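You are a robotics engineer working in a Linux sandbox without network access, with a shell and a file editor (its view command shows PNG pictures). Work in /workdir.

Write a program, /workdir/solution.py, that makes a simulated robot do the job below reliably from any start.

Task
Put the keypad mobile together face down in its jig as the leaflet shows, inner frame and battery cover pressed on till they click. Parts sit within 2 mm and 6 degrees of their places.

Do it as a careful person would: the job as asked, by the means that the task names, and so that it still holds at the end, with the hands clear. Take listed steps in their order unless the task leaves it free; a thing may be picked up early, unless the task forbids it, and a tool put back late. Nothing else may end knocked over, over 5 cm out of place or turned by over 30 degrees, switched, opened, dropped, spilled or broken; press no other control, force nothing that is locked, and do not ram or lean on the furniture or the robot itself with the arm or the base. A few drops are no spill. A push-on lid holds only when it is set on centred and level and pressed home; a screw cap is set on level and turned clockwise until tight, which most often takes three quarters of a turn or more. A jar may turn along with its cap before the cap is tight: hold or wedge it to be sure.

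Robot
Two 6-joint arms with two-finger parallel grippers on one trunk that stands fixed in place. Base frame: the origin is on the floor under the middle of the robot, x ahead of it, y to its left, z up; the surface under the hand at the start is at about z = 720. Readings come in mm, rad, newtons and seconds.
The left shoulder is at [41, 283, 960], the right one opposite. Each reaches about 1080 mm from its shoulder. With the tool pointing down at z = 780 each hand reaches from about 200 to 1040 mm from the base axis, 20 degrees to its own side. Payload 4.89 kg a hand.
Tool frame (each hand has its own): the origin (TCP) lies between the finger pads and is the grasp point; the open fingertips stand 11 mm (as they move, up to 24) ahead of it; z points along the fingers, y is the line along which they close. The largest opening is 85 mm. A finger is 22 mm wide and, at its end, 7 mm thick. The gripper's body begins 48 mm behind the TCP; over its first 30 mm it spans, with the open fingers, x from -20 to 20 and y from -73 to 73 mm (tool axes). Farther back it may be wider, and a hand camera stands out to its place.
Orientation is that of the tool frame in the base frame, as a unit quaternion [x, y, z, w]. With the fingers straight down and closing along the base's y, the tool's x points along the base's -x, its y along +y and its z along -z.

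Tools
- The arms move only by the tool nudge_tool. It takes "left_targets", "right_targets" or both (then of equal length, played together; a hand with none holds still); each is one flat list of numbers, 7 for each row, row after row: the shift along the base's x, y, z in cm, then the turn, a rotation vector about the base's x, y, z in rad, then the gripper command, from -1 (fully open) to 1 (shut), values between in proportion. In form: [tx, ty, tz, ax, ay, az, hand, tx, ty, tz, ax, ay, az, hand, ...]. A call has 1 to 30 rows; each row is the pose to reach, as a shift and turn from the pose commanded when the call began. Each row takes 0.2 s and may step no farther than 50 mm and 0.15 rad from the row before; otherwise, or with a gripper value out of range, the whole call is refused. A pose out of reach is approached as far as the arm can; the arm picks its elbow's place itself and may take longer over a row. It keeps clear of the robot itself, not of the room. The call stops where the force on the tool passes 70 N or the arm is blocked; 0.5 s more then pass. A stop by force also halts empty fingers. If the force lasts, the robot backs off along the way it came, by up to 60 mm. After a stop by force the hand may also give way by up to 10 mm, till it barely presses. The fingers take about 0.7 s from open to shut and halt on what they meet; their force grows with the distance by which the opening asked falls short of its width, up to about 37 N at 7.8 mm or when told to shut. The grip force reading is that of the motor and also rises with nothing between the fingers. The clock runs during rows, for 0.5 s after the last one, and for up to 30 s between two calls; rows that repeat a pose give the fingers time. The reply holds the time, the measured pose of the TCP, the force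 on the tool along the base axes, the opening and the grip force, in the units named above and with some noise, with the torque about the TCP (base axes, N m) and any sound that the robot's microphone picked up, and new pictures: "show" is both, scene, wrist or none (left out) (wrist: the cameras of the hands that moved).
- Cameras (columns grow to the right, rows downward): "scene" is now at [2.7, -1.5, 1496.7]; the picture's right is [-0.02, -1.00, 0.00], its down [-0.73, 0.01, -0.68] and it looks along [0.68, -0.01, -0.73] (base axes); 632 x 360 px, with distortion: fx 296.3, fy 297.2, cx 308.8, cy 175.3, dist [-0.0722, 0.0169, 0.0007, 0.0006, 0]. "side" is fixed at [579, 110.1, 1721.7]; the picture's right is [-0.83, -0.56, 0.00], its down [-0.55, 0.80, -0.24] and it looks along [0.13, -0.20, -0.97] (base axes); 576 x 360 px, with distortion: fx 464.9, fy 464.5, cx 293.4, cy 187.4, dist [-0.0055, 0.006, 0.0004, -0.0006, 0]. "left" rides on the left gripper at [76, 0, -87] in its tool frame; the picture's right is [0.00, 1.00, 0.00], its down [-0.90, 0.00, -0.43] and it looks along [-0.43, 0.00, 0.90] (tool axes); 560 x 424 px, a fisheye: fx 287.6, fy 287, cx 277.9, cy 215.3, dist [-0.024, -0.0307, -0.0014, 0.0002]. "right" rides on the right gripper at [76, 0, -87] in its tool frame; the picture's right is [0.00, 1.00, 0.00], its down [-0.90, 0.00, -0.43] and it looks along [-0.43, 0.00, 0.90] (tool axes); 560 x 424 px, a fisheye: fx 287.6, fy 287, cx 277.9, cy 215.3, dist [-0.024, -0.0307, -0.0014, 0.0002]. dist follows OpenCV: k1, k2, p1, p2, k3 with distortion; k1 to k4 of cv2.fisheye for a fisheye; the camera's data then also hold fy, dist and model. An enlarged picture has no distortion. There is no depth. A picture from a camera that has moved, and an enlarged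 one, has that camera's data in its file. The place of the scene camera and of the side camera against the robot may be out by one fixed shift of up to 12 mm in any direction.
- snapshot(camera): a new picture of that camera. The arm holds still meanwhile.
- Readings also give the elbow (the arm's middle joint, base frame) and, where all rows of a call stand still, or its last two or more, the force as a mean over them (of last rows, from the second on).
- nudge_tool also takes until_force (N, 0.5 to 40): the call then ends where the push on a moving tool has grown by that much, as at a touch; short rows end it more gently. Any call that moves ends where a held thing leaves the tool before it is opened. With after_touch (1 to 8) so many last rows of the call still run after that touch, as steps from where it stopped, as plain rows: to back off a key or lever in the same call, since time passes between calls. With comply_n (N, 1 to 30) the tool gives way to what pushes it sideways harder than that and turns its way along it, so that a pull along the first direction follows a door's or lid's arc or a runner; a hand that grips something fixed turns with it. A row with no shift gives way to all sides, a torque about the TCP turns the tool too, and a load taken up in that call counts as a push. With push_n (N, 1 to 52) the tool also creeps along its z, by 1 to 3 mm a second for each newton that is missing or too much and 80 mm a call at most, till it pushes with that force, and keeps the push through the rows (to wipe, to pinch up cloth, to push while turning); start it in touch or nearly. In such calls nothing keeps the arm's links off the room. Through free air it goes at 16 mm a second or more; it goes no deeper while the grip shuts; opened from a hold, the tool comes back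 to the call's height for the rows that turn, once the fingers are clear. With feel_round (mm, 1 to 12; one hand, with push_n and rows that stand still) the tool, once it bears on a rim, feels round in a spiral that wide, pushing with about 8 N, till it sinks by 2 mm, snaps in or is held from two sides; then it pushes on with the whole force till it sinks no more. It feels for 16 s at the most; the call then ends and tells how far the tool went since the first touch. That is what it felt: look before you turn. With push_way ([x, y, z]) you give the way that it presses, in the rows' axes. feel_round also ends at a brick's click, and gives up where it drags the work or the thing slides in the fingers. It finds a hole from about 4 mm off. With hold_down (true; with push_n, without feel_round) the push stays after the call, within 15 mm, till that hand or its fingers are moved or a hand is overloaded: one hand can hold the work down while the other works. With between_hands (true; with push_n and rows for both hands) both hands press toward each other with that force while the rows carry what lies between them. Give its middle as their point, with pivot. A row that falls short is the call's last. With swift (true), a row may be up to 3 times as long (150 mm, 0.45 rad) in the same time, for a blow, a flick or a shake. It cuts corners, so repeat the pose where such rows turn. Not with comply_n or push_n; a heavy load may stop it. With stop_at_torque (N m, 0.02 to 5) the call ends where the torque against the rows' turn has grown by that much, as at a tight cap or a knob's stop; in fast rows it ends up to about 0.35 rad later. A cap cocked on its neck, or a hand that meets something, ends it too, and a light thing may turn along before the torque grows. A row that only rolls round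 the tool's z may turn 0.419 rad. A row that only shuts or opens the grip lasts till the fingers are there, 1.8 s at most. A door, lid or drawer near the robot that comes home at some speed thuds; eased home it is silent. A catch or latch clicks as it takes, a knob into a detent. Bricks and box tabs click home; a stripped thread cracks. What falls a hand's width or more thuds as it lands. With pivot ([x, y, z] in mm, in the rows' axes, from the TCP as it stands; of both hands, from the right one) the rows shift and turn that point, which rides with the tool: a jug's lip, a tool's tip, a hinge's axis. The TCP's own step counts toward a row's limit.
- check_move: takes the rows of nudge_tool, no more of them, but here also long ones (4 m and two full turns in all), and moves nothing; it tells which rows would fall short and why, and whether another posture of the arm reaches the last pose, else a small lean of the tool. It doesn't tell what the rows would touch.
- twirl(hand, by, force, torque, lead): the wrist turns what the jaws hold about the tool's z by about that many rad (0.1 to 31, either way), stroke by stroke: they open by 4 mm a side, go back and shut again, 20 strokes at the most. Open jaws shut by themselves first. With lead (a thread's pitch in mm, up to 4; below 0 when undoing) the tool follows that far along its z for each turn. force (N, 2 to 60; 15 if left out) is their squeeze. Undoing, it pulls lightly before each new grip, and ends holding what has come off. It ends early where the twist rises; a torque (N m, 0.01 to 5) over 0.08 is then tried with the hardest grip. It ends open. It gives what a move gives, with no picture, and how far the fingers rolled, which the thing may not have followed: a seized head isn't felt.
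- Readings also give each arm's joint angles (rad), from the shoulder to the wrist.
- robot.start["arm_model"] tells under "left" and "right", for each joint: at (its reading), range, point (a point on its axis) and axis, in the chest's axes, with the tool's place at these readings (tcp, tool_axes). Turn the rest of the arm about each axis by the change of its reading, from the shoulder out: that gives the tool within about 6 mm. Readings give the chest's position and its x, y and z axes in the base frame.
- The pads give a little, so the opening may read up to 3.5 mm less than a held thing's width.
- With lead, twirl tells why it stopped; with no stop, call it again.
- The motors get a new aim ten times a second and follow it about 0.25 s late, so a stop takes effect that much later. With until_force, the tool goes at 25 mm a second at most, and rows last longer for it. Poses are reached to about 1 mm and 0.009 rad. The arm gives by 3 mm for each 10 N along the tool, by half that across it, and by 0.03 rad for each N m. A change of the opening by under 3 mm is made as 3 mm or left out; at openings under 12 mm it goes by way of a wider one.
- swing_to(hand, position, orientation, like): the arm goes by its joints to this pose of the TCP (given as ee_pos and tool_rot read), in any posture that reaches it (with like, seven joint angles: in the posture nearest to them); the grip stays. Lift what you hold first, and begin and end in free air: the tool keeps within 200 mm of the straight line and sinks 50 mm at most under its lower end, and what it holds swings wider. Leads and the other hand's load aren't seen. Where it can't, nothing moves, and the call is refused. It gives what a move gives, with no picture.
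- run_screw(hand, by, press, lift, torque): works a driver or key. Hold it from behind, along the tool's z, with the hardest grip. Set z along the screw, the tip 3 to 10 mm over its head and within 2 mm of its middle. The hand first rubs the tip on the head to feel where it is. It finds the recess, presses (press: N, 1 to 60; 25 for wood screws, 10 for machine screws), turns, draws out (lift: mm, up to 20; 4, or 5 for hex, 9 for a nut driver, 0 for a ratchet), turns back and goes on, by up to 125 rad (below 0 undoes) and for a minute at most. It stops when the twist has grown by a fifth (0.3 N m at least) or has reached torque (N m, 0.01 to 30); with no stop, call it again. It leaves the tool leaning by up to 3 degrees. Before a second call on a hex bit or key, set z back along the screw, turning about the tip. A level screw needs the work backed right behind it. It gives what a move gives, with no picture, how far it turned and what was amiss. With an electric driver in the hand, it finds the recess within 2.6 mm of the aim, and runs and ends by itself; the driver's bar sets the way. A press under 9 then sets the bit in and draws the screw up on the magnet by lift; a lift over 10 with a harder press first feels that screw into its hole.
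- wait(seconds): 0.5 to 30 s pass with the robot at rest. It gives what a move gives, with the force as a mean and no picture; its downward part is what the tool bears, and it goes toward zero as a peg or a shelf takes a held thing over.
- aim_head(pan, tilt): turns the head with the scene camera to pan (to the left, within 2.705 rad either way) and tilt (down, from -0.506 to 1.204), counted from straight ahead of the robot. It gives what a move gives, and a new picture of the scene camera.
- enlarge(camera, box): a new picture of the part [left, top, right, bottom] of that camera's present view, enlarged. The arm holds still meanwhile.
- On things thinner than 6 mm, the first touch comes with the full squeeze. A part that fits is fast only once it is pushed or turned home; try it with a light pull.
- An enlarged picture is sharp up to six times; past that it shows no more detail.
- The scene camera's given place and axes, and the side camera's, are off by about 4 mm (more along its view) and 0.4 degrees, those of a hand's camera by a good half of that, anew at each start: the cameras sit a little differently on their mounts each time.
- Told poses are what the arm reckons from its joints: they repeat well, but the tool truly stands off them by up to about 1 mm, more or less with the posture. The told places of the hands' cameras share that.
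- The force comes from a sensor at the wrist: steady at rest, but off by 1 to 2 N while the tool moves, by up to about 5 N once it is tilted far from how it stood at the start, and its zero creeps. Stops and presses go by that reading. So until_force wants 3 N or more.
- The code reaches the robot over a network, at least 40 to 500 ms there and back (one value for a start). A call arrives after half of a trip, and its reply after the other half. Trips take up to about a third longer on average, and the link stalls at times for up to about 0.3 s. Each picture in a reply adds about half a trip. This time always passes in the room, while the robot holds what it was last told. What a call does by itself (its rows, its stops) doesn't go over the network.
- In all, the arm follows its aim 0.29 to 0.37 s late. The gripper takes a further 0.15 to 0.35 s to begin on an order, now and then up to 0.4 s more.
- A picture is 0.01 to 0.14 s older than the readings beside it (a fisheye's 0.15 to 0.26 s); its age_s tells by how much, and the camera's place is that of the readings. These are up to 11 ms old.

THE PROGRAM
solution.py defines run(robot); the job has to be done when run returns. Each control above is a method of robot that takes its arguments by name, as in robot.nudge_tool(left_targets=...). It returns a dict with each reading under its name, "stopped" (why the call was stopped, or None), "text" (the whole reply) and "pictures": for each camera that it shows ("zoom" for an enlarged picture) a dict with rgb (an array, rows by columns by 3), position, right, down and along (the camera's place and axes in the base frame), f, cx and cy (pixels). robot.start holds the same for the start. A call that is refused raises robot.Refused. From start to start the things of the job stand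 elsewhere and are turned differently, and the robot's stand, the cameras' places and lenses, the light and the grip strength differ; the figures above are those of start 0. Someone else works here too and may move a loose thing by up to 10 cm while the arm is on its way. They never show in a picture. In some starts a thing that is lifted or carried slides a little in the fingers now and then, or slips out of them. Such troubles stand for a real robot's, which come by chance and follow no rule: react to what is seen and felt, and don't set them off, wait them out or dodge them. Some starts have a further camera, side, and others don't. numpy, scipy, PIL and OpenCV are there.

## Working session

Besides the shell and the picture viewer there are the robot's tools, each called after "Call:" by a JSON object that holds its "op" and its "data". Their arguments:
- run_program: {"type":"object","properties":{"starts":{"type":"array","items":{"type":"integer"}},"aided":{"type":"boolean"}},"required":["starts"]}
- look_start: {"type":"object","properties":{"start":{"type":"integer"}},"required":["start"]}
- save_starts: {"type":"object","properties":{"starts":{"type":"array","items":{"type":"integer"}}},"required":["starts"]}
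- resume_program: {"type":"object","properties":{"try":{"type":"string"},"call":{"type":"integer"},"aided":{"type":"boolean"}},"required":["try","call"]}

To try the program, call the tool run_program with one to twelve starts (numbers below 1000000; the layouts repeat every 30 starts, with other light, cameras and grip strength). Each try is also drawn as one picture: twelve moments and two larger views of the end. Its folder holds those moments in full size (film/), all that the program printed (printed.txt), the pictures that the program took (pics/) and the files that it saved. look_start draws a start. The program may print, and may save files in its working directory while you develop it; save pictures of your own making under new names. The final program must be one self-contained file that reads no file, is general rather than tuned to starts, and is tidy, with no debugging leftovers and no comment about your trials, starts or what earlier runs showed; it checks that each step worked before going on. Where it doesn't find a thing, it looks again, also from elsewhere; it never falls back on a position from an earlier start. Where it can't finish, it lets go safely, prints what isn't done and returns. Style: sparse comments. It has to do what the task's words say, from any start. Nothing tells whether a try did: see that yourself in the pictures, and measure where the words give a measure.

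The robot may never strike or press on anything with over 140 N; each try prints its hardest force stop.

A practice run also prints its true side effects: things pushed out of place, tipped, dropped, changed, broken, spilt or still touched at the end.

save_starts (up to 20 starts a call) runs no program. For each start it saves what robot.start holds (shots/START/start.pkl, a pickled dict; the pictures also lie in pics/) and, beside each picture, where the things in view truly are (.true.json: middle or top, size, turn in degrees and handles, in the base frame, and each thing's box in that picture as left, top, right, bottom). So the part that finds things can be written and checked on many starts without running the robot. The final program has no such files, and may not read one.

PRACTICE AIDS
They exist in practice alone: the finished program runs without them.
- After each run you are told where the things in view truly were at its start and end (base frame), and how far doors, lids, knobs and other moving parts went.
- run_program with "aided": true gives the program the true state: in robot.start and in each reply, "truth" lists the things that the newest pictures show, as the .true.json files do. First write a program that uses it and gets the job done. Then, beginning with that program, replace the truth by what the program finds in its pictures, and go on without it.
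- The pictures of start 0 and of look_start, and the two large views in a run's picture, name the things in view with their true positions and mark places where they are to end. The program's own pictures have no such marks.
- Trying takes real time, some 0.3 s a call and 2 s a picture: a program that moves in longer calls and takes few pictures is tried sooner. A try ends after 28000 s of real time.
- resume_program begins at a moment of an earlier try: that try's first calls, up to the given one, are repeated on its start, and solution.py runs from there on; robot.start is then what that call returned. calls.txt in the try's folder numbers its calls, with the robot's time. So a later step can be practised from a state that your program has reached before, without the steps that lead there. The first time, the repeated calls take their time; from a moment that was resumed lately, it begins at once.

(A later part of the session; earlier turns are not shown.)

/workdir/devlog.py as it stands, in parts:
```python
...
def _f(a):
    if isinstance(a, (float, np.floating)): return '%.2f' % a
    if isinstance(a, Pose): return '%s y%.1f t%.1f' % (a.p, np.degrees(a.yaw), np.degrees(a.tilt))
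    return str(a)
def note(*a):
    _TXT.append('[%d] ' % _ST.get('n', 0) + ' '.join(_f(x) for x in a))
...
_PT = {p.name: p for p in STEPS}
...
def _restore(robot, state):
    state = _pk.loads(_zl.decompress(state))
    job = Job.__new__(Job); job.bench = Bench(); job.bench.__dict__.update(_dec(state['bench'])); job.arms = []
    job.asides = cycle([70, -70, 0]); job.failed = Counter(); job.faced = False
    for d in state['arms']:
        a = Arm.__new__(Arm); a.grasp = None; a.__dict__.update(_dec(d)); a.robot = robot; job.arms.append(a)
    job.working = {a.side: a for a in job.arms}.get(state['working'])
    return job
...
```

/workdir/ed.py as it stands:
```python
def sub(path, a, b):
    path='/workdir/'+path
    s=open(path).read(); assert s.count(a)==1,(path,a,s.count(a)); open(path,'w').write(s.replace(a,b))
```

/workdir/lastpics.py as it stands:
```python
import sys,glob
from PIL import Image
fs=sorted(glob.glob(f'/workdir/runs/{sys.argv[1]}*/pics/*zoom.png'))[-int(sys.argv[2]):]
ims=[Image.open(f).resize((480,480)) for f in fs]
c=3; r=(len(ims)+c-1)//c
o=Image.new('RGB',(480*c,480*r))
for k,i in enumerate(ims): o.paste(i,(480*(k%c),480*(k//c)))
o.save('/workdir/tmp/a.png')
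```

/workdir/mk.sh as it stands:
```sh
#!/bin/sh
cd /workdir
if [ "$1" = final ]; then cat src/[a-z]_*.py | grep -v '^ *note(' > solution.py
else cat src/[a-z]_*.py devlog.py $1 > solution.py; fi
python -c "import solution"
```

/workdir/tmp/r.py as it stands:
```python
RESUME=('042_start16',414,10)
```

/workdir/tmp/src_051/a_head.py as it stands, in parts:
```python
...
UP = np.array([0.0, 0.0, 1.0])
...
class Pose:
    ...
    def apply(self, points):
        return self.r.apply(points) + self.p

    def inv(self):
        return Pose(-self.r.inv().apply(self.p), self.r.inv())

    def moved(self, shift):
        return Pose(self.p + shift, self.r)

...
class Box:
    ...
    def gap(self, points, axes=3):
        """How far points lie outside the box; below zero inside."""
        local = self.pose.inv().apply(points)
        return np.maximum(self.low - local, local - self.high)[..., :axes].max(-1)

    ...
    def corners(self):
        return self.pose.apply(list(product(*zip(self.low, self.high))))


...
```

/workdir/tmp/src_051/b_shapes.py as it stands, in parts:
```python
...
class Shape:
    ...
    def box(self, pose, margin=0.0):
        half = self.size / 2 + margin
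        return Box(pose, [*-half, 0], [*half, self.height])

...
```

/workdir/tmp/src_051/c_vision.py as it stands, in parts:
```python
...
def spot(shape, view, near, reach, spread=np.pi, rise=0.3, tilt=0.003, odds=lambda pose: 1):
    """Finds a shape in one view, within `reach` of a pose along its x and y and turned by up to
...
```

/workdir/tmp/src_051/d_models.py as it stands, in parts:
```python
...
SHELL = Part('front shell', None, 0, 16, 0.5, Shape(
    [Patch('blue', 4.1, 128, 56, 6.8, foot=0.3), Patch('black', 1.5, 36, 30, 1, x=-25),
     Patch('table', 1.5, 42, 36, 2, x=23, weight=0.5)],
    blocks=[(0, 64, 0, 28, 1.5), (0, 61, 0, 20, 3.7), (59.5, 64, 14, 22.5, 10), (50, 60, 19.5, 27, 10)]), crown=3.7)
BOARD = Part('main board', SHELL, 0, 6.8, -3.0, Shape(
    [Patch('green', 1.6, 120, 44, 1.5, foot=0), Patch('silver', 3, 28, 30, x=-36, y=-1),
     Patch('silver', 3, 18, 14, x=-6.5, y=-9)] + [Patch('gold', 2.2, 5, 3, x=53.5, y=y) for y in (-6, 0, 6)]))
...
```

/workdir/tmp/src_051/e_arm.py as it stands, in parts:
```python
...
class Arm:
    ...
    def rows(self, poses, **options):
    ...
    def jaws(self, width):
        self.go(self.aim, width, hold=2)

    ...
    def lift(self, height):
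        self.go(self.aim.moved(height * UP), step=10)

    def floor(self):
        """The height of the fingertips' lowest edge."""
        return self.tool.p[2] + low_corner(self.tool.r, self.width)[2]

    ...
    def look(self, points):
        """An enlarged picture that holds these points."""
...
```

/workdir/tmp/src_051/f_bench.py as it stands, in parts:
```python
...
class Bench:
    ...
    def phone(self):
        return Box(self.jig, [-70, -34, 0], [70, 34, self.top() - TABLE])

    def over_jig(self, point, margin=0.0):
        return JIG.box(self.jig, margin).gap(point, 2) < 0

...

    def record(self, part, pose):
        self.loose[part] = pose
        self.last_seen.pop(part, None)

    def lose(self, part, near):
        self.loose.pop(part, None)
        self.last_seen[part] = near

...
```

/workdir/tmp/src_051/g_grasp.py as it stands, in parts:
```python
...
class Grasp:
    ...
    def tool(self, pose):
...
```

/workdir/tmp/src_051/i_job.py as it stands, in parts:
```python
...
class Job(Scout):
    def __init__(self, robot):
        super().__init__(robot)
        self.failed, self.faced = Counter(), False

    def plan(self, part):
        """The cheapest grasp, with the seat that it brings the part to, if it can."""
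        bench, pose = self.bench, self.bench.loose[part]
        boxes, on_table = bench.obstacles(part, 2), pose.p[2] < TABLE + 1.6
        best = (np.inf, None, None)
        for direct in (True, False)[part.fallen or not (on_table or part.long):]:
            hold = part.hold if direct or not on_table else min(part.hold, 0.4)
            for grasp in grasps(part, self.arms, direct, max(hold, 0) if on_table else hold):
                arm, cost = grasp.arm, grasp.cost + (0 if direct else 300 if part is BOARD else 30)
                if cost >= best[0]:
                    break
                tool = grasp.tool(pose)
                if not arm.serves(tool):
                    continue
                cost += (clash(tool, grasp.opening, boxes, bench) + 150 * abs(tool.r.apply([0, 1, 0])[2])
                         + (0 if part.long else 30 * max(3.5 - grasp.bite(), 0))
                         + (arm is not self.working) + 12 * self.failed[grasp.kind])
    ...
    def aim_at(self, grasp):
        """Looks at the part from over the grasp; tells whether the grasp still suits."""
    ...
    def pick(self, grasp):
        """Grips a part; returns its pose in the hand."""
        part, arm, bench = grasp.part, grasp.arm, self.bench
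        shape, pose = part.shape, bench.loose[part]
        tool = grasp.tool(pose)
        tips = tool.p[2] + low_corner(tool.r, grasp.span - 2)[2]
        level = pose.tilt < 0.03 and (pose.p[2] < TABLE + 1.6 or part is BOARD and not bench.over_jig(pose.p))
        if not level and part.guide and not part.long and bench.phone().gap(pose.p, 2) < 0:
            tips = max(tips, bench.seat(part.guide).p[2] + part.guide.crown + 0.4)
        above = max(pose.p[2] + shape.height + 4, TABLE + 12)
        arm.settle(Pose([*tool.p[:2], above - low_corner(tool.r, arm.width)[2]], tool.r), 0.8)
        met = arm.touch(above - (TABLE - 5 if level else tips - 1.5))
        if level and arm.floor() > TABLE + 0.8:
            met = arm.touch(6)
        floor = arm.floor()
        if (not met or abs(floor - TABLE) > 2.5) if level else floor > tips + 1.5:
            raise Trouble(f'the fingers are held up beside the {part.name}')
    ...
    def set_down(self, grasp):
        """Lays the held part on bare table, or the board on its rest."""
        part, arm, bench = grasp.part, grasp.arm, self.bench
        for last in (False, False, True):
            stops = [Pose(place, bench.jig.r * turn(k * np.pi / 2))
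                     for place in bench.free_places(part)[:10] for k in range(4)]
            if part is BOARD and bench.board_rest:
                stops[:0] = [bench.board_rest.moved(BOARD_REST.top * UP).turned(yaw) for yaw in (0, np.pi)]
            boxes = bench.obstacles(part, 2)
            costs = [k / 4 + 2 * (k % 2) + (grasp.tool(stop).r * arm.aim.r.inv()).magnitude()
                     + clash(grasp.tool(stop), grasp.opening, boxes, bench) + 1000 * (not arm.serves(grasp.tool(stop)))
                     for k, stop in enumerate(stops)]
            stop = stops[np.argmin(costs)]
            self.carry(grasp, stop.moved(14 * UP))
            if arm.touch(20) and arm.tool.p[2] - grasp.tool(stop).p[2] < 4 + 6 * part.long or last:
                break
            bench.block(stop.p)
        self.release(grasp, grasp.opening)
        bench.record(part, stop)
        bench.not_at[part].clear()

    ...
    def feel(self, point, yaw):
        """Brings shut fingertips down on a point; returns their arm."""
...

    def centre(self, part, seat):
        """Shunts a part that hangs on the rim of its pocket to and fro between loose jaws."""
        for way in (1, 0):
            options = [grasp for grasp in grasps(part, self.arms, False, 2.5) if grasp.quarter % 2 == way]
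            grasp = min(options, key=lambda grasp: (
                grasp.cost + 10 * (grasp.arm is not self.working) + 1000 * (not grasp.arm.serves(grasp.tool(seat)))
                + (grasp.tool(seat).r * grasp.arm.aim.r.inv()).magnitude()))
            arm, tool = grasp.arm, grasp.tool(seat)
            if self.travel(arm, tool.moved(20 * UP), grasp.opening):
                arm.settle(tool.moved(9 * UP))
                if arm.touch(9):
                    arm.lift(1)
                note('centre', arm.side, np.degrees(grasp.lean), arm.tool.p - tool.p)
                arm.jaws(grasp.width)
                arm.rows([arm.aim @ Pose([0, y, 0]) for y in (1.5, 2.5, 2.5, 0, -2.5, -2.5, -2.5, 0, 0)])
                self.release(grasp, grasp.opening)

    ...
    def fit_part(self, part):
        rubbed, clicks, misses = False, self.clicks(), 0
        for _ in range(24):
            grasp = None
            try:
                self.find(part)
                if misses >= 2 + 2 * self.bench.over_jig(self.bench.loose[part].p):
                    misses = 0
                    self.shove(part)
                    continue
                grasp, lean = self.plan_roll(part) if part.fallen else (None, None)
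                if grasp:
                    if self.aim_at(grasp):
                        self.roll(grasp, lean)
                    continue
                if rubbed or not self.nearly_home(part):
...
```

```bash
cd /workdir; sed -n '/== earpiece/,$p' runs/051_start37/notes.txt | cut -c1-150 | head -90
```

```text
[77] == earpiece
[77] plan 21.25 left True q 2 lean 4.00 shift -7.50 skew 0.00
[82]   spot#14 aim_at earpiece [923.56 131.95 720.02] y-38.4 t0.0 d [ 0.56 -0.05  0.02] m 1.00
[86] gripped 9.90 h 1.22 floor 720.34
[87] TROUBLE the fingers missed the earpiece
[87] plan 25.72 left True q 0 lean -4.00 shift 7.50 skew 0.00
[92]   spot#15 aim_at earpiece [936.86 133.49 720.  ] y-46.4 t0.0 d [13.31  1.54 -0.  ] m 0.40
[92] TROUBLE the earpiece is not where it was
[92] -- find earpiece
[96]   spot#16 search earpiece [996.75  96.09 719.79] y-50.7 t0.2 d [ 73.2  -35.85  -0.21] m 0.97
[96]   spot#17 search earpiece [924.75 -30.37 728.01] y179.7 t0.4 d [35.06 -0.38  0.21] m 0.23
[96]   spot#18 search earpiece [922.07 -34.28 738.81] y-179.9 t5.0 d [32.37 -4.3  -0.69] m 0.22
[96]   spot#19 search earpiece/1 [996.71  96.14 719.85] y-50.9 t0.2 d [ 73.15 -35.81  -0.15] m 0.95
[96]   spot#20 search earpiece/1 [924.64 -12.54 728.61] y179.8 t1.0 d [34.95 17.44  0.81] m 0.25
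[96]   spot#21 search earpiece/1 [922.04 -49.45 738.86] y179.7 t5.3 d [ 32.35 -19.47  -0.64] m 0.27
[96]   spot#22 search earpiece/2 [994.47  96.76 719.86] y-50.6 t0.2 d [ 70.91 -35.19  -0.14] m 0.47
[96]   spot#23 search earpiece/2 [888.8  -30.82 727.77] y-90.1 t4.0 d [-0.89 -0.83 -0.03] m 0.23
[96]   spot#24 search earpiece/2 [863.62  40.61 740.86] y-89.7 t4.7 d [-26.07  70.59   1.36] m 0.36
[96]   spot#25 search earpiece/3 [994.66 102.06 719.98] y38.7 t0.1 d [ 71.1  -29.89  -0.02] m 0.67
[96]   spot#26 search earpiece/3 [922.96  30.05 728.22] y179.8 t1.9 d [33.27 60.04  0.42] m 0.29
[96]   spot#27 search earpiece/3 [919.86  34.15 740.22] y179.8 t1.4 d [30.16 64.13  0.72] m 0.28
[103]   spot#28 locate earpiece [997.58  95.63 719.35] y-49.9 t3.7 d [ 0.82 -0.47 -0.45] m 0.82
[103]   spot#29 locate earpiece [997.9   96.72 718.48] y-50.1 t0.4 d [ 1.15  0.62 -1.31] m 0.84
[103]   spot#30 locate earpiece [997.28  95.94 719.91] y-49.6 t3.5 d [ 0.51 -0.21 -0.93] m 0.81
[103]   spot#31 locate earpiece [997.64  96.59 719.04] y-50.1 t0.4 d [ 0.87  0.44 -1.8 ] m 0.83
[103] examined earpiece 0 [996.7   96.4  720.87] y-49.8 t1.8 0.77 like 0.99 0.99 marks 1.00 1.00 True
[103] plan 67.71 left False q 2 lean 22.00 shift 0.00 skew 0.00
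[107]   spot#32 aim_at earpiece [997.2   96.36 720.01] y-50.1 t0.0 d [ 0.51 -0.04  0.01] m 1.00
[113] gripped 18.00 h 0.21 floor 720.16
[120] plan 30.00 left False q 1 lean 0.00 shift 0.00 skew 0.00
[124]   spot#33 aim_at earpiece [779.36 -29.92 720.03] y-90.4 t0.0 d [-0.33  0.06  0.03] m 1.00
[128] gripped 8.70 h 0.25 floor 720.36
[135] plan 30.00 left False q 1 lean 0.00 shift 0.00 skew 0.00
[137]   spot#34 aim_at earpiece [779.52 -30.54 720.05] y-90.6 t0.0 d [-0.17 -0.55  0.05] m 1.00
[141] gripped 8.70 h 0.15 floor 720.26
[148] plan 30.00 left False q 1 lean 0.00 shift 0.00 skew 0.00
[150]   spot#35 aim_at earpiece [779.99 -30.18 720.03] y-90.7 t0.0 d [ 0.3  -0.19  0.03] m 1.00
[154] gripped 8.70 h 0.15 floor 720.36
[161] plan 30.00 left False q 1 lean 0.00 shift 0.00 skew 0.00
[163]   spot#36 aim_at earpiece [780.04 -29.96 720.05] y-90.7 t0.0 d [0.35 0.03 0.05] m 1.00
[171] gripped 8.70 h -0.05 floor 720.26
[178] plan 30.00 left False q 1 lean 0.00 shift 0.00 skew 0.00
[180]   spot#37 aim_at earpiece [779.45 -29.99 720.01] y-90.6 t0.0 d [-0.24 -0.01  0.01] m 1.00
[186] gripped 8.70 h 0.15 floor 720.36
[193] plan 30.00 left False q 1 lean 0.00 shift 0.00 skew 0.00
[195]   spot#38 aim_at earpiece [779.47 -30.43 720.04] y-90.6 t0.0 d [-0.22 -0.45  0.04] m 1.00
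[202] gripped 8.70 h 0.65 floor 719.94
[209] plan 30.00 left False q 1 lean 0.00 shift 0.00 skew 0.00
[211]   spot#39 aim_at earpiece [779.75 -30.11 720.04] y-90.6 t0.0 d [ 0.06 -0.12  0.04] m 1.00
[215] gripped 8.70 h 0.15 floor 720.24
[222] plan 30.00 left False q 1 lean 0.00 shift 0.00 skew 0.00
[224]   spot#40 aim_at earpiece [779.71 -30.13 720.05] y-90.5 t0.0 d [ 0.01 -0.14  0.05] m 1.00
[228] gripped 8.70 h 0.15 floor 720.24
[235] plan 30.00 left False q 1 lean 0.00 shift 0.00 skew 0.00
[237]   spot#41 aim_at earpiece [779.7  -30.18 720.04] y-90.5 t0.0 d [ 0.01 -0.19  0.04] m 1.00
[241] gripped 8.70 h 0.25 floor 720.24
[248] plan 30.00 left False q 1 lean 0.00 shift 0.00 skew 0.00
[250]   spot#42 aim_at earpiece [779.04 -30.3  720.04] y-90.6 t0.0 d [-0.65 -0.31  0.04] m 1.00
[256] gripped 9.30 h -0.07 floor 720.24
[263] plan 30.00 left False q 1 lean 0.00 shift 0.00 skew 0.00
[265]   spot#43 aim_at earpiece [779.03 -30.12 720.03] y-90.6 t0.0 d [-0.67 -0.13  0.03] m 1.00
[272] gripped 9.30 h 0.23 floor 720.24
[279] plan 30.00 left False q 1 lean 0.00 shift 0.00 skew 0.00
[281]   spot#44 aim_at earpiece [779.62 -30.03 720.02] y-90.7 t0.0 d [-0.08 -0.05  0.02] m 1.00
[287] gripped 8.70 h -0.05 floor 720.34
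[294] plan 30.00 left False q 1 lean 0.00 shift 0.00 skew 0.00
[296]   spot#45 aim_at earpiece [779.21 -30.16 720.02] y-90.6 t0.0 d [-0.48 -0.17  0.02] m 1.00
[302] gripped 8.70 h 0.15 floor 720.34
[309] plan 30.00 left False q 1 lean 0.00 shift 0.00 skew 0.00
[311]   spot#46 aim_at earpiece [778.96 -29.94 720.03] y-90.6 t0.0 d [-0.73  0.04  0.03] m 1.00
[315] gripped 9.30 h 0.13 floor 719.94
[322] plan 30.00 left False q 1 lean 0.00 shift 0.00 skew 0.00
[324]   spot#47 aim_at earpiece [779.54 -30.27 720.05] y-90.7 t0.0 d [-0.15 -0.28  0.05] m 1.00
[328] gripped 9.30 h 0.23 floor 720.24
[335] plan 30.00 left False q 1 lean 0.00 shift 0.00 skew 0.00
[337]   spot#48 aim_at earpiece [779.45 -30.21 720.05] y-90.7 t0.0 d [-0.25 -0.23  0.05] m 1.00
[341] gripped 8.70 h 0.15 floor 720.14
[348] plan 30.00 left False q 1 lean 0.00 shift 0.00 skew 0.00
[350]   spot#49 aim_at earpiece [779.37 -29.76 720.04] y-90.6 t0.0 d [-0.32  0.23  0.04] m 1.00
[354] gripped 9.30 h 0.13 floor 719.94
[361] plan 30.00 left False q 1 lean 0.00 shift 0.00 skew 0.00
[363]   spot#50 aim_at earpiece [779.41 -29.92 720.03] y-90.5 t0.0 d [-0.28  0.07  0.03] m 1.00
[370] gripped 8.70 h 0.15 floor 720.04
[377] plan 30.00 left False q 1 lean 0.00 shift 0.00 skew 0.00
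[379]   spot#51 aim_at earpiece [779.07 -29.85 720.04] y-90.5 t0.0 d [-0.62  0.13  0.04] m 1.00
[383] gripped 8.70 h 0.15 floor 720.14
[390] plan 30.00 left False q 1 lean 0.00 shift 0.00 skew 0.00
[392]   spot#52 aim_at earpiece [779.39 -29.87 720.03] y-90.5 t0.0 d [-0.3   0.12  0.03] m 1.00
[396] gripped 8.70 h 0.15 floor 720.14
[403] plan 30.00 left False q 1 lean 0.00 shift 0.00 skew 0.00
```

```bash
cd /workdir && sed -n '/== earpiece/,$p' runs/051_start38/notes.txt | grep -v "spot#.*\(locate\|search\)" | cut -c1-150 | head -100; python lastpics.py 051_start38 4
```

```text
[78] == earpiece
[78] plan 13.29 right True q 0 lean 0.00 shift -7.50 skew 0.00
[82]   spot#14 aim_at earpiece [ 921.41 -201.33  719.96] y-23.3 t0.0 d [ 0.41 -0.33 -0.04] m 1.00
[87] gripped 17.90 h 1.22 floor 720.25
[88]   spot#15 in_hand earpiece [ 921.15 -201.27  720.25] y-23.4 t0.0 d [-0.19  0.06  0.  ] m 1.00
[91]   STOP stopped in row 5 (right hand): the held thing left the tool; the commanded pose is now the measured one
[91] TROUBLE the earpiece slipped out of the fingers
[94] -- find earpiece
[105] examined earpiece 0 [ 907.94 -140.73  720.19] y-8.5 t2.2 0.98 like 0.98 0.97 marks 1.00 1.00 True
[105] plan 13.29 right True q 2 lean 0.00 shift -7.50 skew 0.00
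[109]   spot#32 aim_at earpiece [ 907.24 -140.81  720.03] y-8.6 t0.0 d [-0.7  -0.07  0.03] m 1.00
[114] gripped 17.90 h 1.15 floor 720.13
[115]   spot#33 in_hand earpiece [ 907.26 -140.58  720.13] y-8.4 t0.0 d [ 0.64 -0.06 -0.  ] m 0.99
[118]   STOP stopped in row 9 (right hand): the held thing left the tool; the commanded pose is now the measured one
[118] TROUBLE the earpiece slipped out of the fingers
[121] -- find earpiece
[132] examined earpiece 0 [852.41 -60.83 737.72] y-170.5 t11.4 0.96 like 0.37 0.29 marks 1.00 1.00 True
[132] plan 55.24 left False q 0 lean 0.00 shift -7.50 skew 0.00
[138]   spot#50 aim_at earpiece [852.66 -60.72 737.73] y-170.1 t11.4 d [0.24 0.11 0.01] m 0.95
[142]   STOP stopped in row 2 (left hand): the held thing left the tool; the commanded pose is now the measured one
[143] gripped 9.10 h 3.52 floor 739.88
[144] TROUBLE the fingers missed the earpiece
[144] plan 54.57 left False q 2 lean 0.00 shift 7.50 skew 0.00
[149]   spot#51 aim_at earpiece [852.43 -65.32 737.53] y-170.2 t11.4 d [-0.21 -4.6  -0.23] m 0.79
[149] plan 62.33 left False q 2 lean 10.00 shift -3.75 skew 0.00
[151]   spot#52 aim_at earpiece [852.34 -65.39 737.49] y-170.3 t11.4 d [-0.08 -0.07 -0.09] m 0.78
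[157] gripped 10.30 h 3.20 floor 739.64
[158] TROUBLE the fingers missed the earpiece
[158] plan 74.56 left False q 0 lean -10.00 shift 3.75 skew 0.00
[163]   spot#53 aim_at earpiece [853.57 -59.85 737.95] y-169.6 t11.4 d [1.24 5.55 0.39] m 0.72
[163] plan 62.74 left False q 0 lean 0.00 shift -7.50 skew 0.00
[167]   spot#54 aim_at earpiece [853.66 -59.78 737.97] y-170.2 t11.4 d [ 0.09  0.07 -0.01] m 0.80
[172]   STOP stopped in row 2 (left hand): the held thing left the tool; the commanded pose is now the measured one
[173] gripped 9.90 h 3.06 floor 739.94
[174] TROUBLE the fingers missed the earpiece
[174] plan 61.23 left False q 2 lean 0.00 shift 7.50 skew 0.00
[179]   spot#55 aim_at earpiece [850.65 -53.58 737.55] y-175.0 t11.4 d [-3.    6.2  -0.45] m 0.73
[179] plan 64.21 left False q 2 lean 10.00 shift 0.00 skew 0.00
[181]   spot#56 aim_at earpiece [850.7  -53.63 737.49] y-172.6 t11.4 d [ 0.06 -0.05 -0.1 ] m 0.76
[188] gripped 10.30 h 3.19 floor 739.43
[189] TROUBLE the fingers missed the earpiece
[189] shove [855.05 -53.07 738.48] [-74.37  -9.72  -0.  ]
[197]   shoved [788.54 -61.16 764.37] 739.73
[199] -- find earpiece
[210] examined earpiece 0 [826.67 -58.14 736.28] y-179.9 t6.3 0.93 like 0.59 0.45 marks 1.00 1.00 True
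[210] plan 75.25 right False q 0 lean -6.00 shift 3.75 skew 0.00
[214]   spot#73 aim_at earpiece [826.75 -58.35 736.31] y180.0 t6.2 d [ 0.08 -0.21  0.04] m 0.70
[219] gripped 9.90 h 4.59 floor 740.44
[220] TROUBLE the fingers missed the earpiece
[220] plan 74.86 right False q 2 lean 6.00 shift -3.75 skew 0.00
[225]   spot#74 aim_at earpiece [827.23 -58.03 736.33] y-179.8 t6.3 d [0.48 0.32 0.05] m 0.75
[229] gripped 9.90 h 4.70 floor 740.60
[230] TROUBLE the fingers missed the earpiece
[230] plan 75.95 right False q 3 lean 0.00 shift 0.00 skew 0.00
[234]   spot#75 aim_at earpiece [826.84 -58.11 736.35] y179.8 t6.3 d [-0.39 -0.08  0.02] m 0.97
[236] TROUBLE the fingers are held up beside the earpiece
[236] plan 76.64 right False q 1 lean 0.00 shift 0.00 skew 0.00
[241]   spot#76 aim_at earpiece [827.14 -58.39 736.37] y179.9 t6.3 d [ 0.3  -0.28  0.08] m 0.96
[243] TROUBLE the fingers are held up beside the earpiece
[243] shove [831.62 -58.4  736.82] [-75.     0.13  -0.  ]
[250]   shoved [835.64 -58.16 761.37] 736.74
[252] -- find earpiece
[263] examined earpiece 0 [826.74 -58.3  736.2 ] y179.9 t6.2 0.81 like 0.29 0.57 marks 1.00 1.00 False
[263] examined earpiece 1 [826.78 -58.31 736.1 ] y179.9 t6.5 0.72 like 0.27 0.50 marks 1.00 1.00 False
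[263] examined earpiece 2 [813.13 -61.43 749.48] y179.5 t1.7 0.88 like 0.00 0.00 marks 0.12 0.05 False
[263] examined earpiece 3 [824.76 -59.71 737.47] y-179.2 t3.0 0.68 like 0.35 0.18 marks 0.10 0.20 True
[271] examined earpiece 0 [826.31 -58.44 736.36] y179.7 t1.9 0.97 like 0.64 0.65 marks 1.00 1.00 True
[271] plan 74.33 left False q 3 lean -2.00 shift 0.00 skew 0.00
[276]   spot#109 aim_at earpiece [826.25 -58.38 736.4 ] y179.9 t1.9 d [-0.05  0.05  0.04] m 0.99
[283] gripped 0.00 h 4.94 floor 740.96
[284] TROUBLE the fingers missed the earpiece
[284] plan 73.35 left False q 1 lean 2.00 shift 0.00 skew 0.00
[289]   spot#110 aim_at earpiece [827.26 -58.64 736.38] y180.0 t1.9 d [ 1.   -0.26  0.02] m 0.99
[295] gripped 0.00 h 4.67 floor 740.72
[296] TROUBLE the fingers missed the earpiece
[296] plan 84.64 left False q 3 lean -2.00 shift 0.00 skew 0.00
[301]   spot#111 aim_at earpiece [827.78 -58.4  736.42] y-179.5 t1.9 d [0.52 0.25 0.03] m 0.99
[310] gripped 0.00 h 4.72 floor 740.78
[311] TROUBLE the fingers missed the earpiece
[311] plan 84.29 left False q 1 lean 2.00 shift 0.00 skew 0.00
[316]   spot#112 aim_at earpiece [829.64 -58.36 736.44] y-179.1 t1.9 d [1.86 0.04 0.04] m 0.98
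[321] gripped 0.00 h 4.47 floor 740.24
[322] TROUBLE the fingers missed the earpiece
[322] shove [834.13 -58.28 736.61] [-74.99  -1.2   -0.  ]
[329]   shoved [765.46 -68.94 763.82] 738.47
[331] -- find earpiece
[343] examined earpiece 0 [826.6  -58.53 736.55] y179.4 t3.7 0.98 like 0.49 0.42 marks 1.00 1.00 True
[343] plan 81.72 right False q 2 lean -4.00 shift 3.75 skew 0.00
[347]   spot#129 aim_at earpiece [826.8  -58.61 736.5 ] y179.5 t3.7 d [ 0.21 -0.08 -0.05] m 0.93
[353] gripped 9.90 h 4.53 floor 739.48
[354] TROUBLE the fingers missed the earpiece
[354] plan 81.93 right False q 0 lean 4.00 shift -3.75 skew 0.00
[359]   spot#130 aim_at earpiece [827.32 -54.85 736.52] y179.5 t3.6 d [ 0.52  3.76 -0.02] m 0.88
[367] gripped 9.90 h 4.40 floor 738.72
[368] TROUBLE the fingers missed the earpiece
[368] plan 84.24 left False q 2 lean -4.00 shift 3.75 skew 0.00
[374]   spot#131 aim_at earpiece [827.55 -51.13 736.5 ] y178.9 t3.6 d [0.23 3.73 0.01] m 0.89
[379] gripped 9.90 h 4.67 floor 738.71
[380] TROUBLE the fingers missed the earpiece
[380] plan 84.14 left False q 0 lean 4.00 shift -3.75 skew 0.00
```

View /workdir/tmp/a.png

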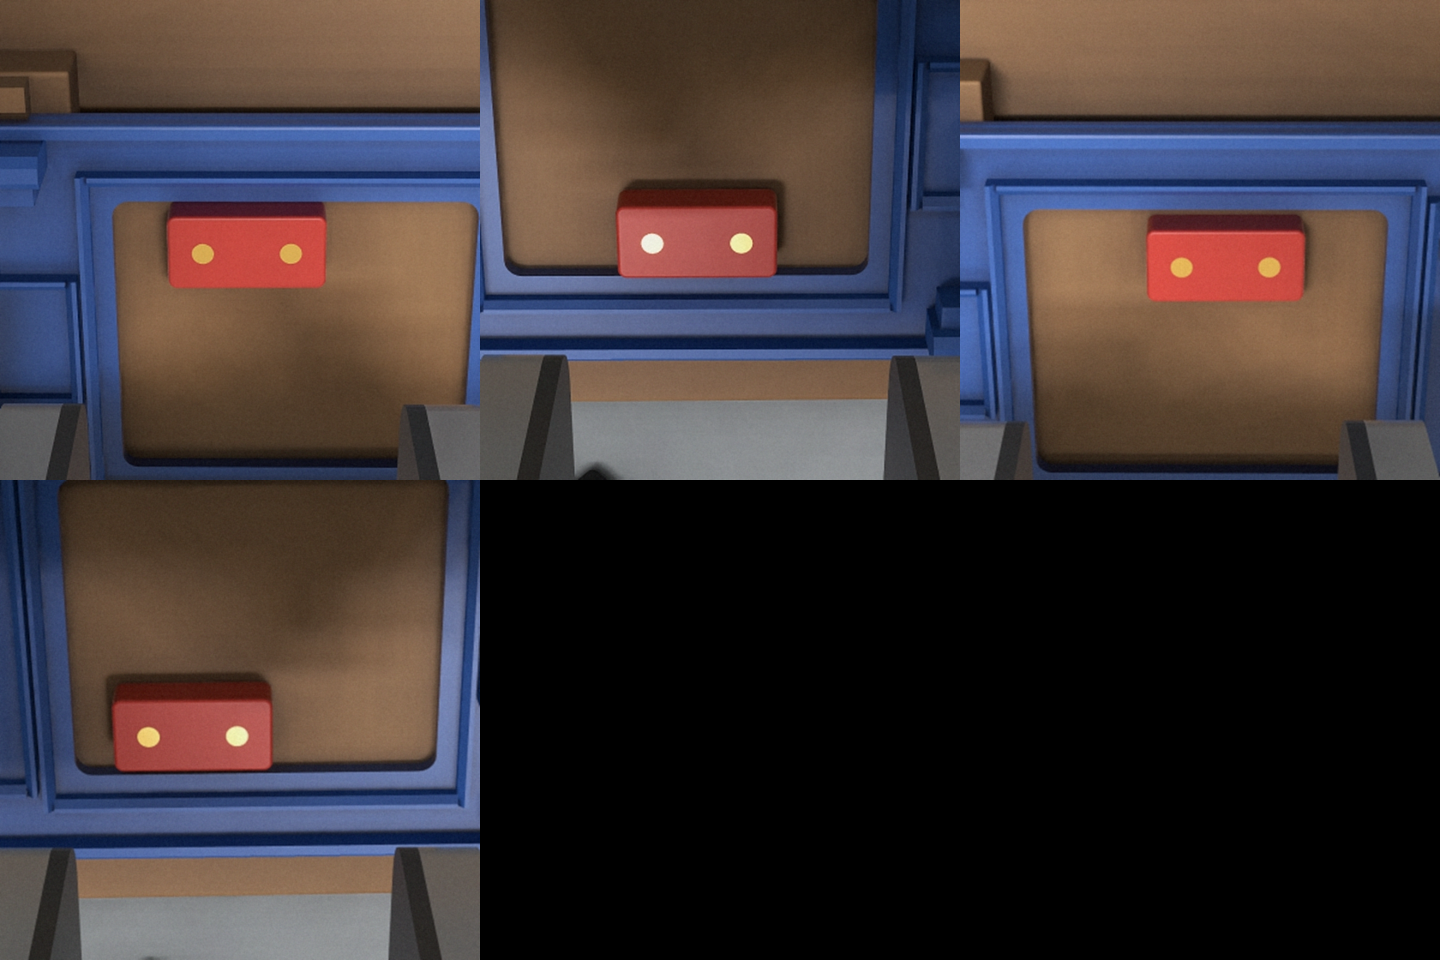

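```bash
cd /workdir && cat > tmp/e5.py <<'E'
RESUME=('051_start37',77)
def experiment(job):
    part=_PT['earpiece']; bench=job.bench
    grasp,seat=job.plan(part); job.aim_at(grasp); arm=grasp.arm
    pose=bench.loose[part]; jaws=arm.jaws
    def jaws2(w):
        v=arm.look(part.shape.box(pose,12).corners()); p,m=spot(part.shape,v,pose,10); print('before closing',_f(p),m,'floor',arm.floor())
        jaws(w); print('width',arm.width)
        arm.look(part.shape.box(pose,12).corners())
    arm.jaws=jaws2
    try: job.pick(grasp)
    except Trouble as t: print(t)
E
./mk.sh tmp/e5.py; for s in 34 35 40 42 44 45; do grep -B2 -A22 "not where it was" runs/051_start$s/notes.txt | grep "aim_at\|examined" | head -2 | cut -c1-120; done
```

```text
[236]   spot#45 aim_at inner frame [964.02 -70.46 719.88] y-67.9 t0.0 d [ 0.35 -0.01 -0.12] m 0.64
[249] examined inner frame 0 [961.8  -70.38 720.29] y112.1 t3.2 0.75 like 0.84 0.92 marks 1.00 1.00 True
[59]   spot#8 aim_at front shell [755.24 -18.28 720.  ] y-1.0 t0.0 d [  3.24 -10.28  -0.  ] m 0.26
[70] examined front shell 0 [725.79 -53.54 720.36] y-91.2 t0.7 0.90 like 0.82 0.83 marks 0.99 0.94 True
[80]   spot#14 aim_at earpiece [777.95 -19.42 720.  ] y135.2 t0.0 d [10.95 -2.42  0.  ] m 0.36
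[91] examined earpiece 0 [733.87  41.97 720.53] y-0.2 t3.7 0.98 like 0.93 0.99 marks 1.00 1.00 True
[185]   spot#33 aim_at keypad [786.92  24.62 720.  ] y11.3 t0.0 d [0. 0. 0.] m 0.00
[197] examined keypad 0 [764.2   99.13 719.98] y10.3 t0.2 0.98 like 0.97 0.97 marks 1.00 1.00 True
[79]   spot#14 aim_at earpiece [756. -88. 720.] y-33.8 t0.0 d [0. 0. 0.] m 0.00
[90] examined earpiece 0 [775.06  -7.44 720.54] y-60.3 t2.4 0.78 like 0.99 0.98 marks 1.00 1.00 True
[166]   spot#32 aim_at keypad [846.72 197.5  720.  ] y19.2 t0.0 d [ 4.41 11.35  0.  ] m 0.19
[177] examined keypad 0 [883.31 156.71 720.02] y100.8 t0.2 1.00 like 0.90 0.99 marks 1.00 1.00 True
```

Call:
{"op": "resume_program", "data": {"try": "051_start37", "call": 77}}

```text
start 37: the program ran to its end; ended at 228 s after 16 calls; force stops 0; side effects: none; picture: runs/052_start37/film.png
truly, at the start (base frame, mm): blue front shell middle [768.0, 8.0, 725.0], turned -8.0 degrees; red earpiece middle [924.0, 132.0, 722.0], turned -38.0 degrees; silver charging socket middle [769.0, -133.0, 722.0], turned 173.0 degrees; white display middle [830.0, 234.0, 722.0], turned 139.0 degrees; grey keypad middle [987.0, 182.0, 723.0], turned 101.0 degrees; green main board middle [996.0, -15.0, 730.0], turned -92.0 degrees; yellow torch lamp middle [815.0, -153.0, 723.0], turned 169.0 degrees; black phone camera middle [962.0, -111.0, 723.0], turned -18.0 degrees; gold vibration motor middle [955.0, -275.0, 723.0], turned -108.0 degrees; orange ringer middle [872.0, -226.0, 723.0], turned 98.0 degrees; keypad mobile battery middle [947.0, -201.0, 723.0], turned 146.0 degrees; grey inner frame middle [672.0, -170.0, 725.0], turned 39.0 degrees; blue battery cover middle [734.0, 180.0, 724.0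], turned -88.0 degrees; brown mailer right inner wall middle [772.0, 367.0, 721.0], turned to 0.0 degrees (shut 90.0, open 0.0); brown mailer right front ear middle [687.0, 440.0, 721.0], turned to -0.0 degrees (shut 90.0, open 0.0); brown mailer right wall top middle [772.0, 399.0, 721.0], turned to 0.0 degrees (shut 90.0, open 0.0)
truly, at the end (base frame, mm): blue front shell middle [890.0, -30.0, 741.0], turned -90.0 degrees; red earpiece middle [997.0, 96.0, 722.0], turned -50.0 degrees; silver charging socket middle [769.0, -133.0, 722.0], turned 173.0 degrees; white display middle [830.0, 234.0, 722.0], turned 139.0 degrees; grey keypad middle [987.0, 182.0, 723.0], turned 101.0 degrees; green main board middle [996.0, -15.0, 730.0], turned -92.0 degrees; yellow torch lamp middle [815.0, -153.0, 723.0], turned 169.0 degrees; black phone camera middle [962.0, -111.0, 723.0], turned -18.0 degrees; gold vibration motor middle [955.0, -275.0, 723.0], turned -108.0 degrees; orange ringer middle [872.0, -226.0, 723.0], turned 98.0 degrees; keypad mobile battery middle [947.0, -201.0, 723.0], turned 146.0 degrees; grey inner frame middle [672.0, -170.0, 725.0], turned 39.0 degrees; blue battery cover middle [734.0, 180.0, 724.0], turned -88.0 degrees; label feeder middle [966.0, 305.0, 757.0], turned -90.0 degrees; return label middle [923.0, 305.0, 795.0], turned -90.0 degrees; brown mailer right inner wall middle [772.0, 367.0, 721.0], turned to 0.0 degrees (shut 90.0, open 0.0)
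truly, parts that move: brown mailer right inner wall turns from 90 (shut) to 0 (open) degrees: 0 at the start, 0 to 0 on the way, 0 at the end; brown mailer right front ear turns from 90 (shut) to 0 (open) degrees: -0 at the start, -0 to -0 on the way, -0 at the end; brown mailer right wall top turns from 90 (shut) to 0 (open) degrees: 0 at the start, 0 to 0 on the way, 0 at the end; brown mailer front wall turns from 90 (shut) to 0 (open) degrees: 0 at the start, 0 to 0 on the way, 0 at the end; brown mailer left front ear turns from 90 (shut) to 0 (open) degrees: -0 at the start, -0 to -0 on the way, -0 at the end
before closing [923.82 131.71 720.  ] y-38.1 t0.0 0.5680473372781065 floor 721.6859729284058
width 9.9
before closing [931.61 129.03 720.  ] y-98.0 t0.0 0.5675675675675675 floor 721.2291460074464
width 27.3
the fingers missed the earpiece
real 39s cpu 2s
```

```bash
cd /workdir && python lastpics.py 052_start37 5
```

```text
(no output)
```

View /workdir/tmp/a.png

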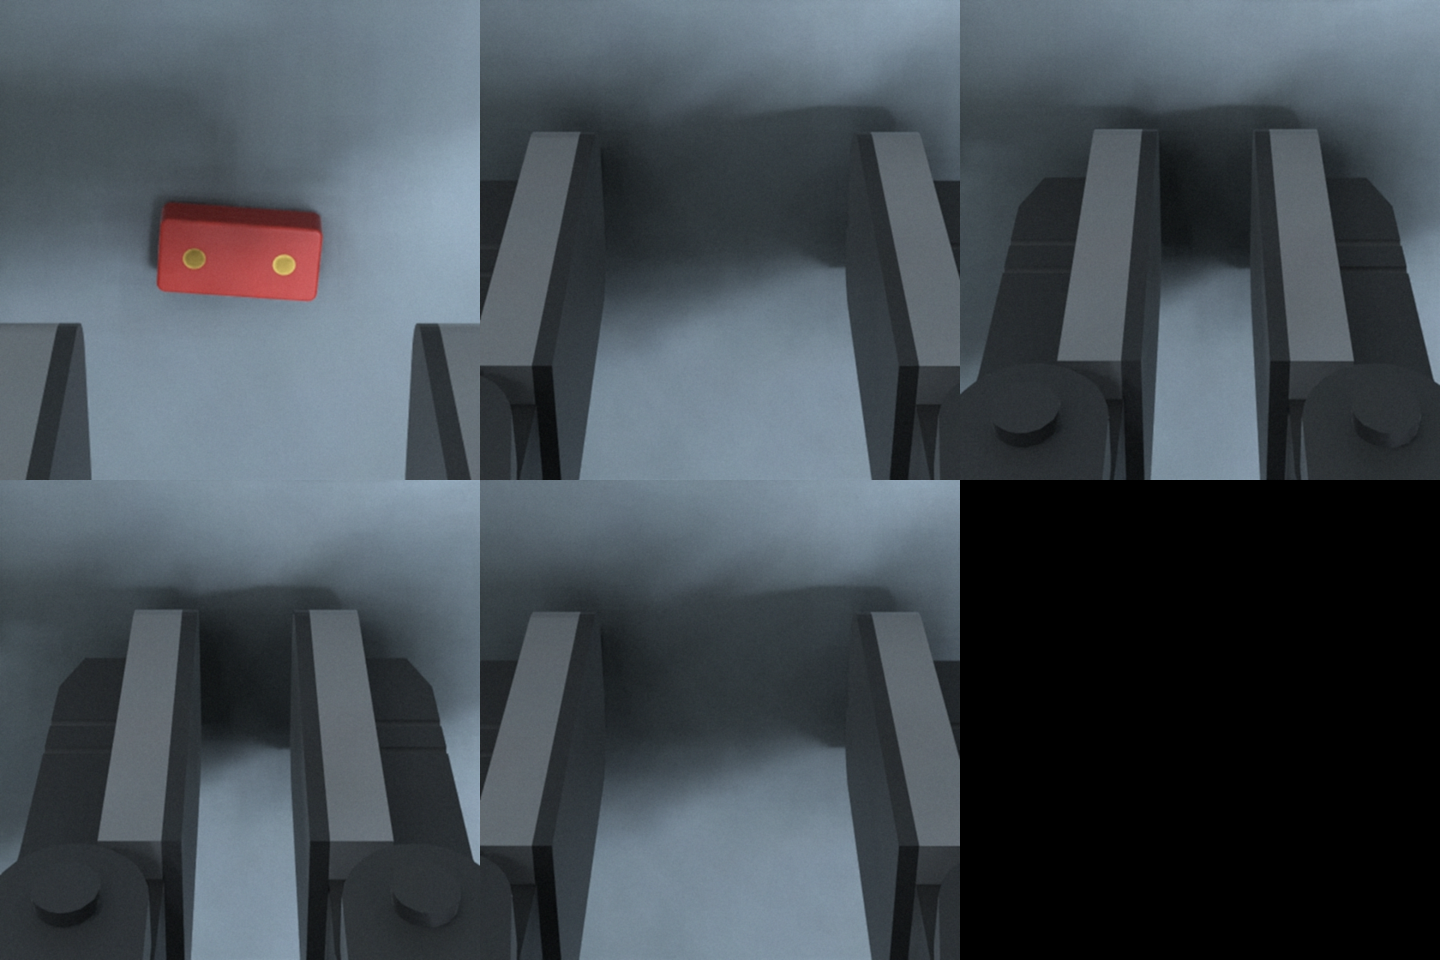

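```bash
cd /workdir && python - <<'E'
from ed import sub
sub('src/d_models.py',"""    blocks=[(0, 64, 0, 28, 1.5), (0, 61, 0, 20, 3.7), (59.5, 64, 14, 22.5, 10), (50, 60, 19.5, 27, 10)]), crown=3.7)""",
"""    blocks=[(0, 64, 0, 28, 1.5), (0, 3, 0, 20, 3.7), (47, 61, 0, 20, 3.7), (0, 48, 19, 22, 3.7),
            (59.5, 64, 14, 22.5, 10), (50, 60, 19.5, 27, 10)]), crown=3.7)""")
sub('src/f_bench.py',"""    def record(self, part, pose):""","""    def hollow(self, part):
        \"\"\"The middle of the shell's wide pocket that a small part has fallen into, if it has.\"\"\"
        x, y, z = self.seat(SHELL).inv().apply(self.loose[part].p)
        if part.guide is SHELL and part.shape.size.max() < 25 and abs(x) < 46 and abs(y) < 20 and -2 < z < 3.2:
            return self.seat(SHELL) @ Pose([np.copysign(25, x), 0, z])

    def record(self, part, pose):""")
sub('src/i_job.py',"""bench.phone().gap(pose.p, 2) < 0:
            tips""","""bench.phone().gap(pose.p, 2) < 0 and not bench.hollow(part):
            tips""")
sub('src/i_job.py',"""    def centre(self, part, seat):""","""    def drag(self, part, goal):
        \"\"\"Draws a part along under the fingertips.\"\"\"
        pose = self.bench.loose[part]
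        self.bench.lose(part, goal.p)
        arm = self.feel(pose.apply(part.shape.height * UP), goal.yaw)
        way = [arm.aim.moved(t * (goal.p - pose.p) * [1, 1, 0]) for t in np.linspace(0, 1, 16)]
        arm.rows(way[:1] * 3 + way + way[-1:] * 3, push_n=3, push_way=[0, 0, -1])
        note('dragged', goal.p - pose.p, arm.tool.p - way[0].p, arm.floor())
        arm.lift(20)

    def centre(self, part, seat):""")
sub('src/i_job.py',"""                if misses >= 2 + 2 * self.bench.over_jig(self.bench.loose[part].p):
""","""                pose, hollow = self.bench.loose[part], self.bench.hollow(part)
                if hollow and np.linalg.norm(hollow.p - pose.p) > 3 + self.moves[part]:
                    self.moves[part] += 1
                    self.drag(part, hollow)
                    continue
                if not hollow and misses >= 2 + 2 * self.bench.over_jig(pose.p):
""")
sub('src/i_job.py',"self.failed, self.faced = Counter(), False","self.failed, self.moves, self.faced = Counter(), Counter(), False")
sub('src/i_job.py',"""grasp.cost + (0 if direct else 300 if part is BOARD else 30)""","""grasp.cost + (not direct) * (300 if part is BOARD else 30) * (1 + self.moves[part])""")
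sub('src/i_job.py',"""        bench.record(part, stop)
""","""        self.moves[part] += 1
        bench.record(part, stop)
""")
sub('devlog.py',"job.failed = Counter();","job.failed = Counter(); job.moves = Counter();")
E
echo "RESUME=('051_start38',121,2)" > tmp/r.py && ./mk.sh tmp/r.py;  sed -n '/== main board/,/== inner/p' runs/051_start35/notes.txt | grep -v "spot#.*\(locate\|search\|sight\)" | cut -c1-150 | head -100
```

```text
[228] == main board
[228] plan 18.24 left True q 2 lean 22.00 shift 0.00 skew 0.00
[234]   spot#47 aim_at main board [934.93 -23.08 728.07] y-67.5 t0.0 d [ 0.93 -1.08  0.07] m 0.78
[240] gripped 43.90 h -2.72 floor 720.08
[241]   spot#48 in_hand main board [934.47 -23.15 728.09] y-67.6 t0.0 d [-0.03 -0.39  0.  ] m 0.70
[246]   guide [-0.    0.01 -0.  ] y0.0 t0.0 0.05
[248]   spot#50 in_hand main board [839.89 -80.77 760.24] y-89.8 t0.1 d [-0.18 -0.63  1.16] m 0.85
[248] slid [ 0.63 -0.18  1.16] y-0.0 t0.1
[250] proud main board [ 0.49 -0.01  0.81]
[251] rubbed main board [ 0.49 -0.11  0.81]
[258] first 0.14
[262]   guide [0.34 0.04 0.  ] y0.0 t0.0 0.30
[262]   spot#52 check main board [835.56 -78.43 742.93] y-89.8 t0.1 d [-4.31  1.54  0.11] m 0.66
[262] sits main board [-1.54 -4.3   0.11] y0.2 t0.1 high -0.06 m 0.66
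[265] first 2.11
[269]   guide [0.03 0.22 0.02] y0.1 t0.0 0.26
[269]   spot#54 check main board [834.47 -78.35 742.88] y-89.6 t0.3 d [-5.33  1.7   0.02] m 0.77
[269] sits main board [-1.71 -5.32  0.05] y0.3 t0.3 high 0.03 m 0.77
[274] first 2.45
[279]   guide [0.1  0.11 0.02] y0.0 t0.0 0.31
[279]   spot#56 check main board [836.   -80.11 742.8 ] y-89.5 t0.4 d [-4.14 -0.35 -0.08] m 0.79
[279] sits main board [ 0.35 -4.14 -0.03] y0.4 t0.4 high 0.05 m 0.79
[279] TROUBLE the main board does not sit in its place
[279] -- find main board
[291] examined main board 0 [835.4  -79.28 745.14] y-89.5 t4.5 0.94 like 0.22 0.25 marks 0.98 0.93 True
[291] plan 15.42 right True q 0 lean 0.00 shift 0.00 skew 0.00
[295]   spot#65 aim_at main board [835.63 -79.23 745.17] y-89.5 t4.5 d [0.24 0.06 0.03] m 0.88
[303] gripped 43.90 h -2.20 floor 742.22
[304]   spot#66 in_hand main board [835.69 -79.52 745.35] y-89.5 t4.4 d [ 0.24  0.29 -0.38] m 0.92
[309]   guide [0.16 0.   0.01] y-0.0 t0.0 0.44
[311]   spot#68 in_hand main board [840.07 -78.13 759.17] y-89.5 t0.1 d [-0.    0.15 -0.04] m 0.97
[311] slid [-0.15 -0.   -0.04] y0.0 t0.1
[315] proud main board [0.42 0.16 5.85]
[316] rubbed main board [-0.28 -0.24  5.85]
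[321] first 3.73
[325]   guide [0.27 0.41 0.01] y-0.0 t0.0 0.66
[325]   spot#70 check main board [839.8  -79.42 746.42] y-90.3 t0.1 d [-1.05  0.16 -0.17] m 0.91
[325] sits main board [-0.16 -1.05  3.46] y-0.4 t0.2 high 3.63 m 0.91
[329] first 3.53
[334]   guide [-0.05  0.05  0.01] y-0.1 t0.0 0.48
[334]   spot#72 check main board [840.42 -80.6  746.54] y-89.5 t0.4 d [ 0.18 -0.94 -0.06] m 0.91
[334] sits main board [0.94 0.18 3.37] y0.5 t0.4 high 3.43 m 0.91
[340] first 3.70
[345]   guide [0.05 0.1  0.01] y-0.0 t0.0 0.47
[345]   spot#74 check main board [840.23 -80.43 746.23] y-88.8 t0.3 d [ 0.05 -1.08 -0.26] m 0.95
[345] sits main board [1.08 0.05 3.25] y1.2 t0.4 high 3.51 m 0.95
[345] TROUBLE the main board does not sit in its place
[345] -- find main board
[356] examined main board 0 [840.28 -80.24 746.  ] y-88.9 t0.6 0.90 like 0.31 0.23 marks 0.99 0.94 True
[356] plan 5.40 right True q 2 lean 0.00 shift 0.00 skew 0.00
[360]   spot#83 aim_at main board [839.75 -80.52 746.28] y-88.8 t0.6 d [-0.53 -0.29  0.28] m 0.86
[370] gripped 41.60 h 0.40 floor 744.08
[371] TROUBLE the fingers missed the main board
[371] plan 11.18 left True q 0 lean -6.00 shift 0.00 skew 0.00
[376]   spot#84 aim_at main board [839.22 -80.53 746.26] y-89.3 t0.6 d [-0.53 -0.01  0.26] m 0.84
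[382] gripped 43.90 h -2.67 floor 742.72
[383]   spot#85 in_hand main board [839.92 -80.59 746.74] y-89.2 t0.8 d [0.44 0.16 0.72] m 0.77
[388]   guide [-0.11  0.03 -0.  ] y-0.0 t0.0 0.35
[390]   spot#87 in_hand main board [840.94 -80.49 759.33] y-90.1 t0.4 d [-0.06  0.08 -0.01] m 0.79
[390] slid [-0.08 -0.06 -0.02] y-0.1 t0.2
[395] proud main board [0.17 0.06 4.12]
[396] rubbed main board [ 0.07 -0.04  3.82]
[401] first 3.24
[405]   guide [ 0.07 -0.05  0.  ] y0.0 t0.0 0.32
[405]   spot#89 check main board [839.01 -80.89 746.5 ] y-89.6 t0.2 d [-1.02 -1.28  0.34] m 0.95
[405] sits main board [ 1.28 -1.02  3.29] y0.3 t0.2 high 2.94 m 0.95
[410] first 3.13
[415]   guide [-0.07 -0.02 -0.  ] y0.0 t0.0 0.32
[415]   spot#91 check main board [839.2  -78.97 745.88] y-89.5 t0.7 d [-0.45  1.22  0.22] m 0.81
[415] sits main board [-1.22 -0.44  3.05] y0.4 t0.7 high 2.83 m 0.81
[420] first 3.51
[425]   guide [-0.28  0.04  0.  ] y-0.0 t0.0 0.30
[425]   spot#93 check main board [839.72 -81.29 745.96] y-90.0 t0.6 d [-0.38 -1.93  0.1 ] m 0.99
[425] sits main board [ 1.93 -0.38  3.12] y0.0 t0.6 high 3.02 m 0.99
[425] TROUBLE the main board does not sit in its place
[425] -- find main board
[437] examined main board 0 [839.5  -81.06 745.8 ] y-90.1 t0.7 0.91 like 0.22 0.25 marks 0.98 0.94 True
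[437] plan 17.39 right True q 0 lean 0.00 shift 0.00 skew 0.00
[441]   spot#102 aim_at main board [839.82 -81.28 746.09] y-90.1 t0.7 d [ 0.32 -0.22  0.29] m 0.96
[449] gripped 43.90 h -2.30 floor 743.23
[450]   spot#103 in_hand main board [840.76 -80.88 746.36] y-89.6 t0.7 d [0.46 0.41 0.09] m 0.83
[455]   guide [-0.09 -0.01 -0.  ] y-0.0 t0.0 0.30
[457]   spot#105 in_hand main board [840.37 -78.01 758.62] y-89.6 t0.1 d [-0.02  0.1  -0.04] m 0.82
[457] slid [-0.1  -0.02 -0.04] y0.0 t0.2
[462] proud main board [ 0.43 -0.1   4.78]
[463] rubbed main board [-0.27  0.4   1.38]
[468] first 0.15
[472]   guide [ 0.06 -0.33  0.13] y0.0 t0.0 0.79
[472]   spot#107 check main board [840.05 -80.5  743.16] y-89.9 t0.2 d [-0.09 -1.04  0.02] m 0.91
[472] sits main board [ 1.04 -0.09  0.07] y-0.1 t0.2 high 0.05 m 0.91
[472] == inner frame
```

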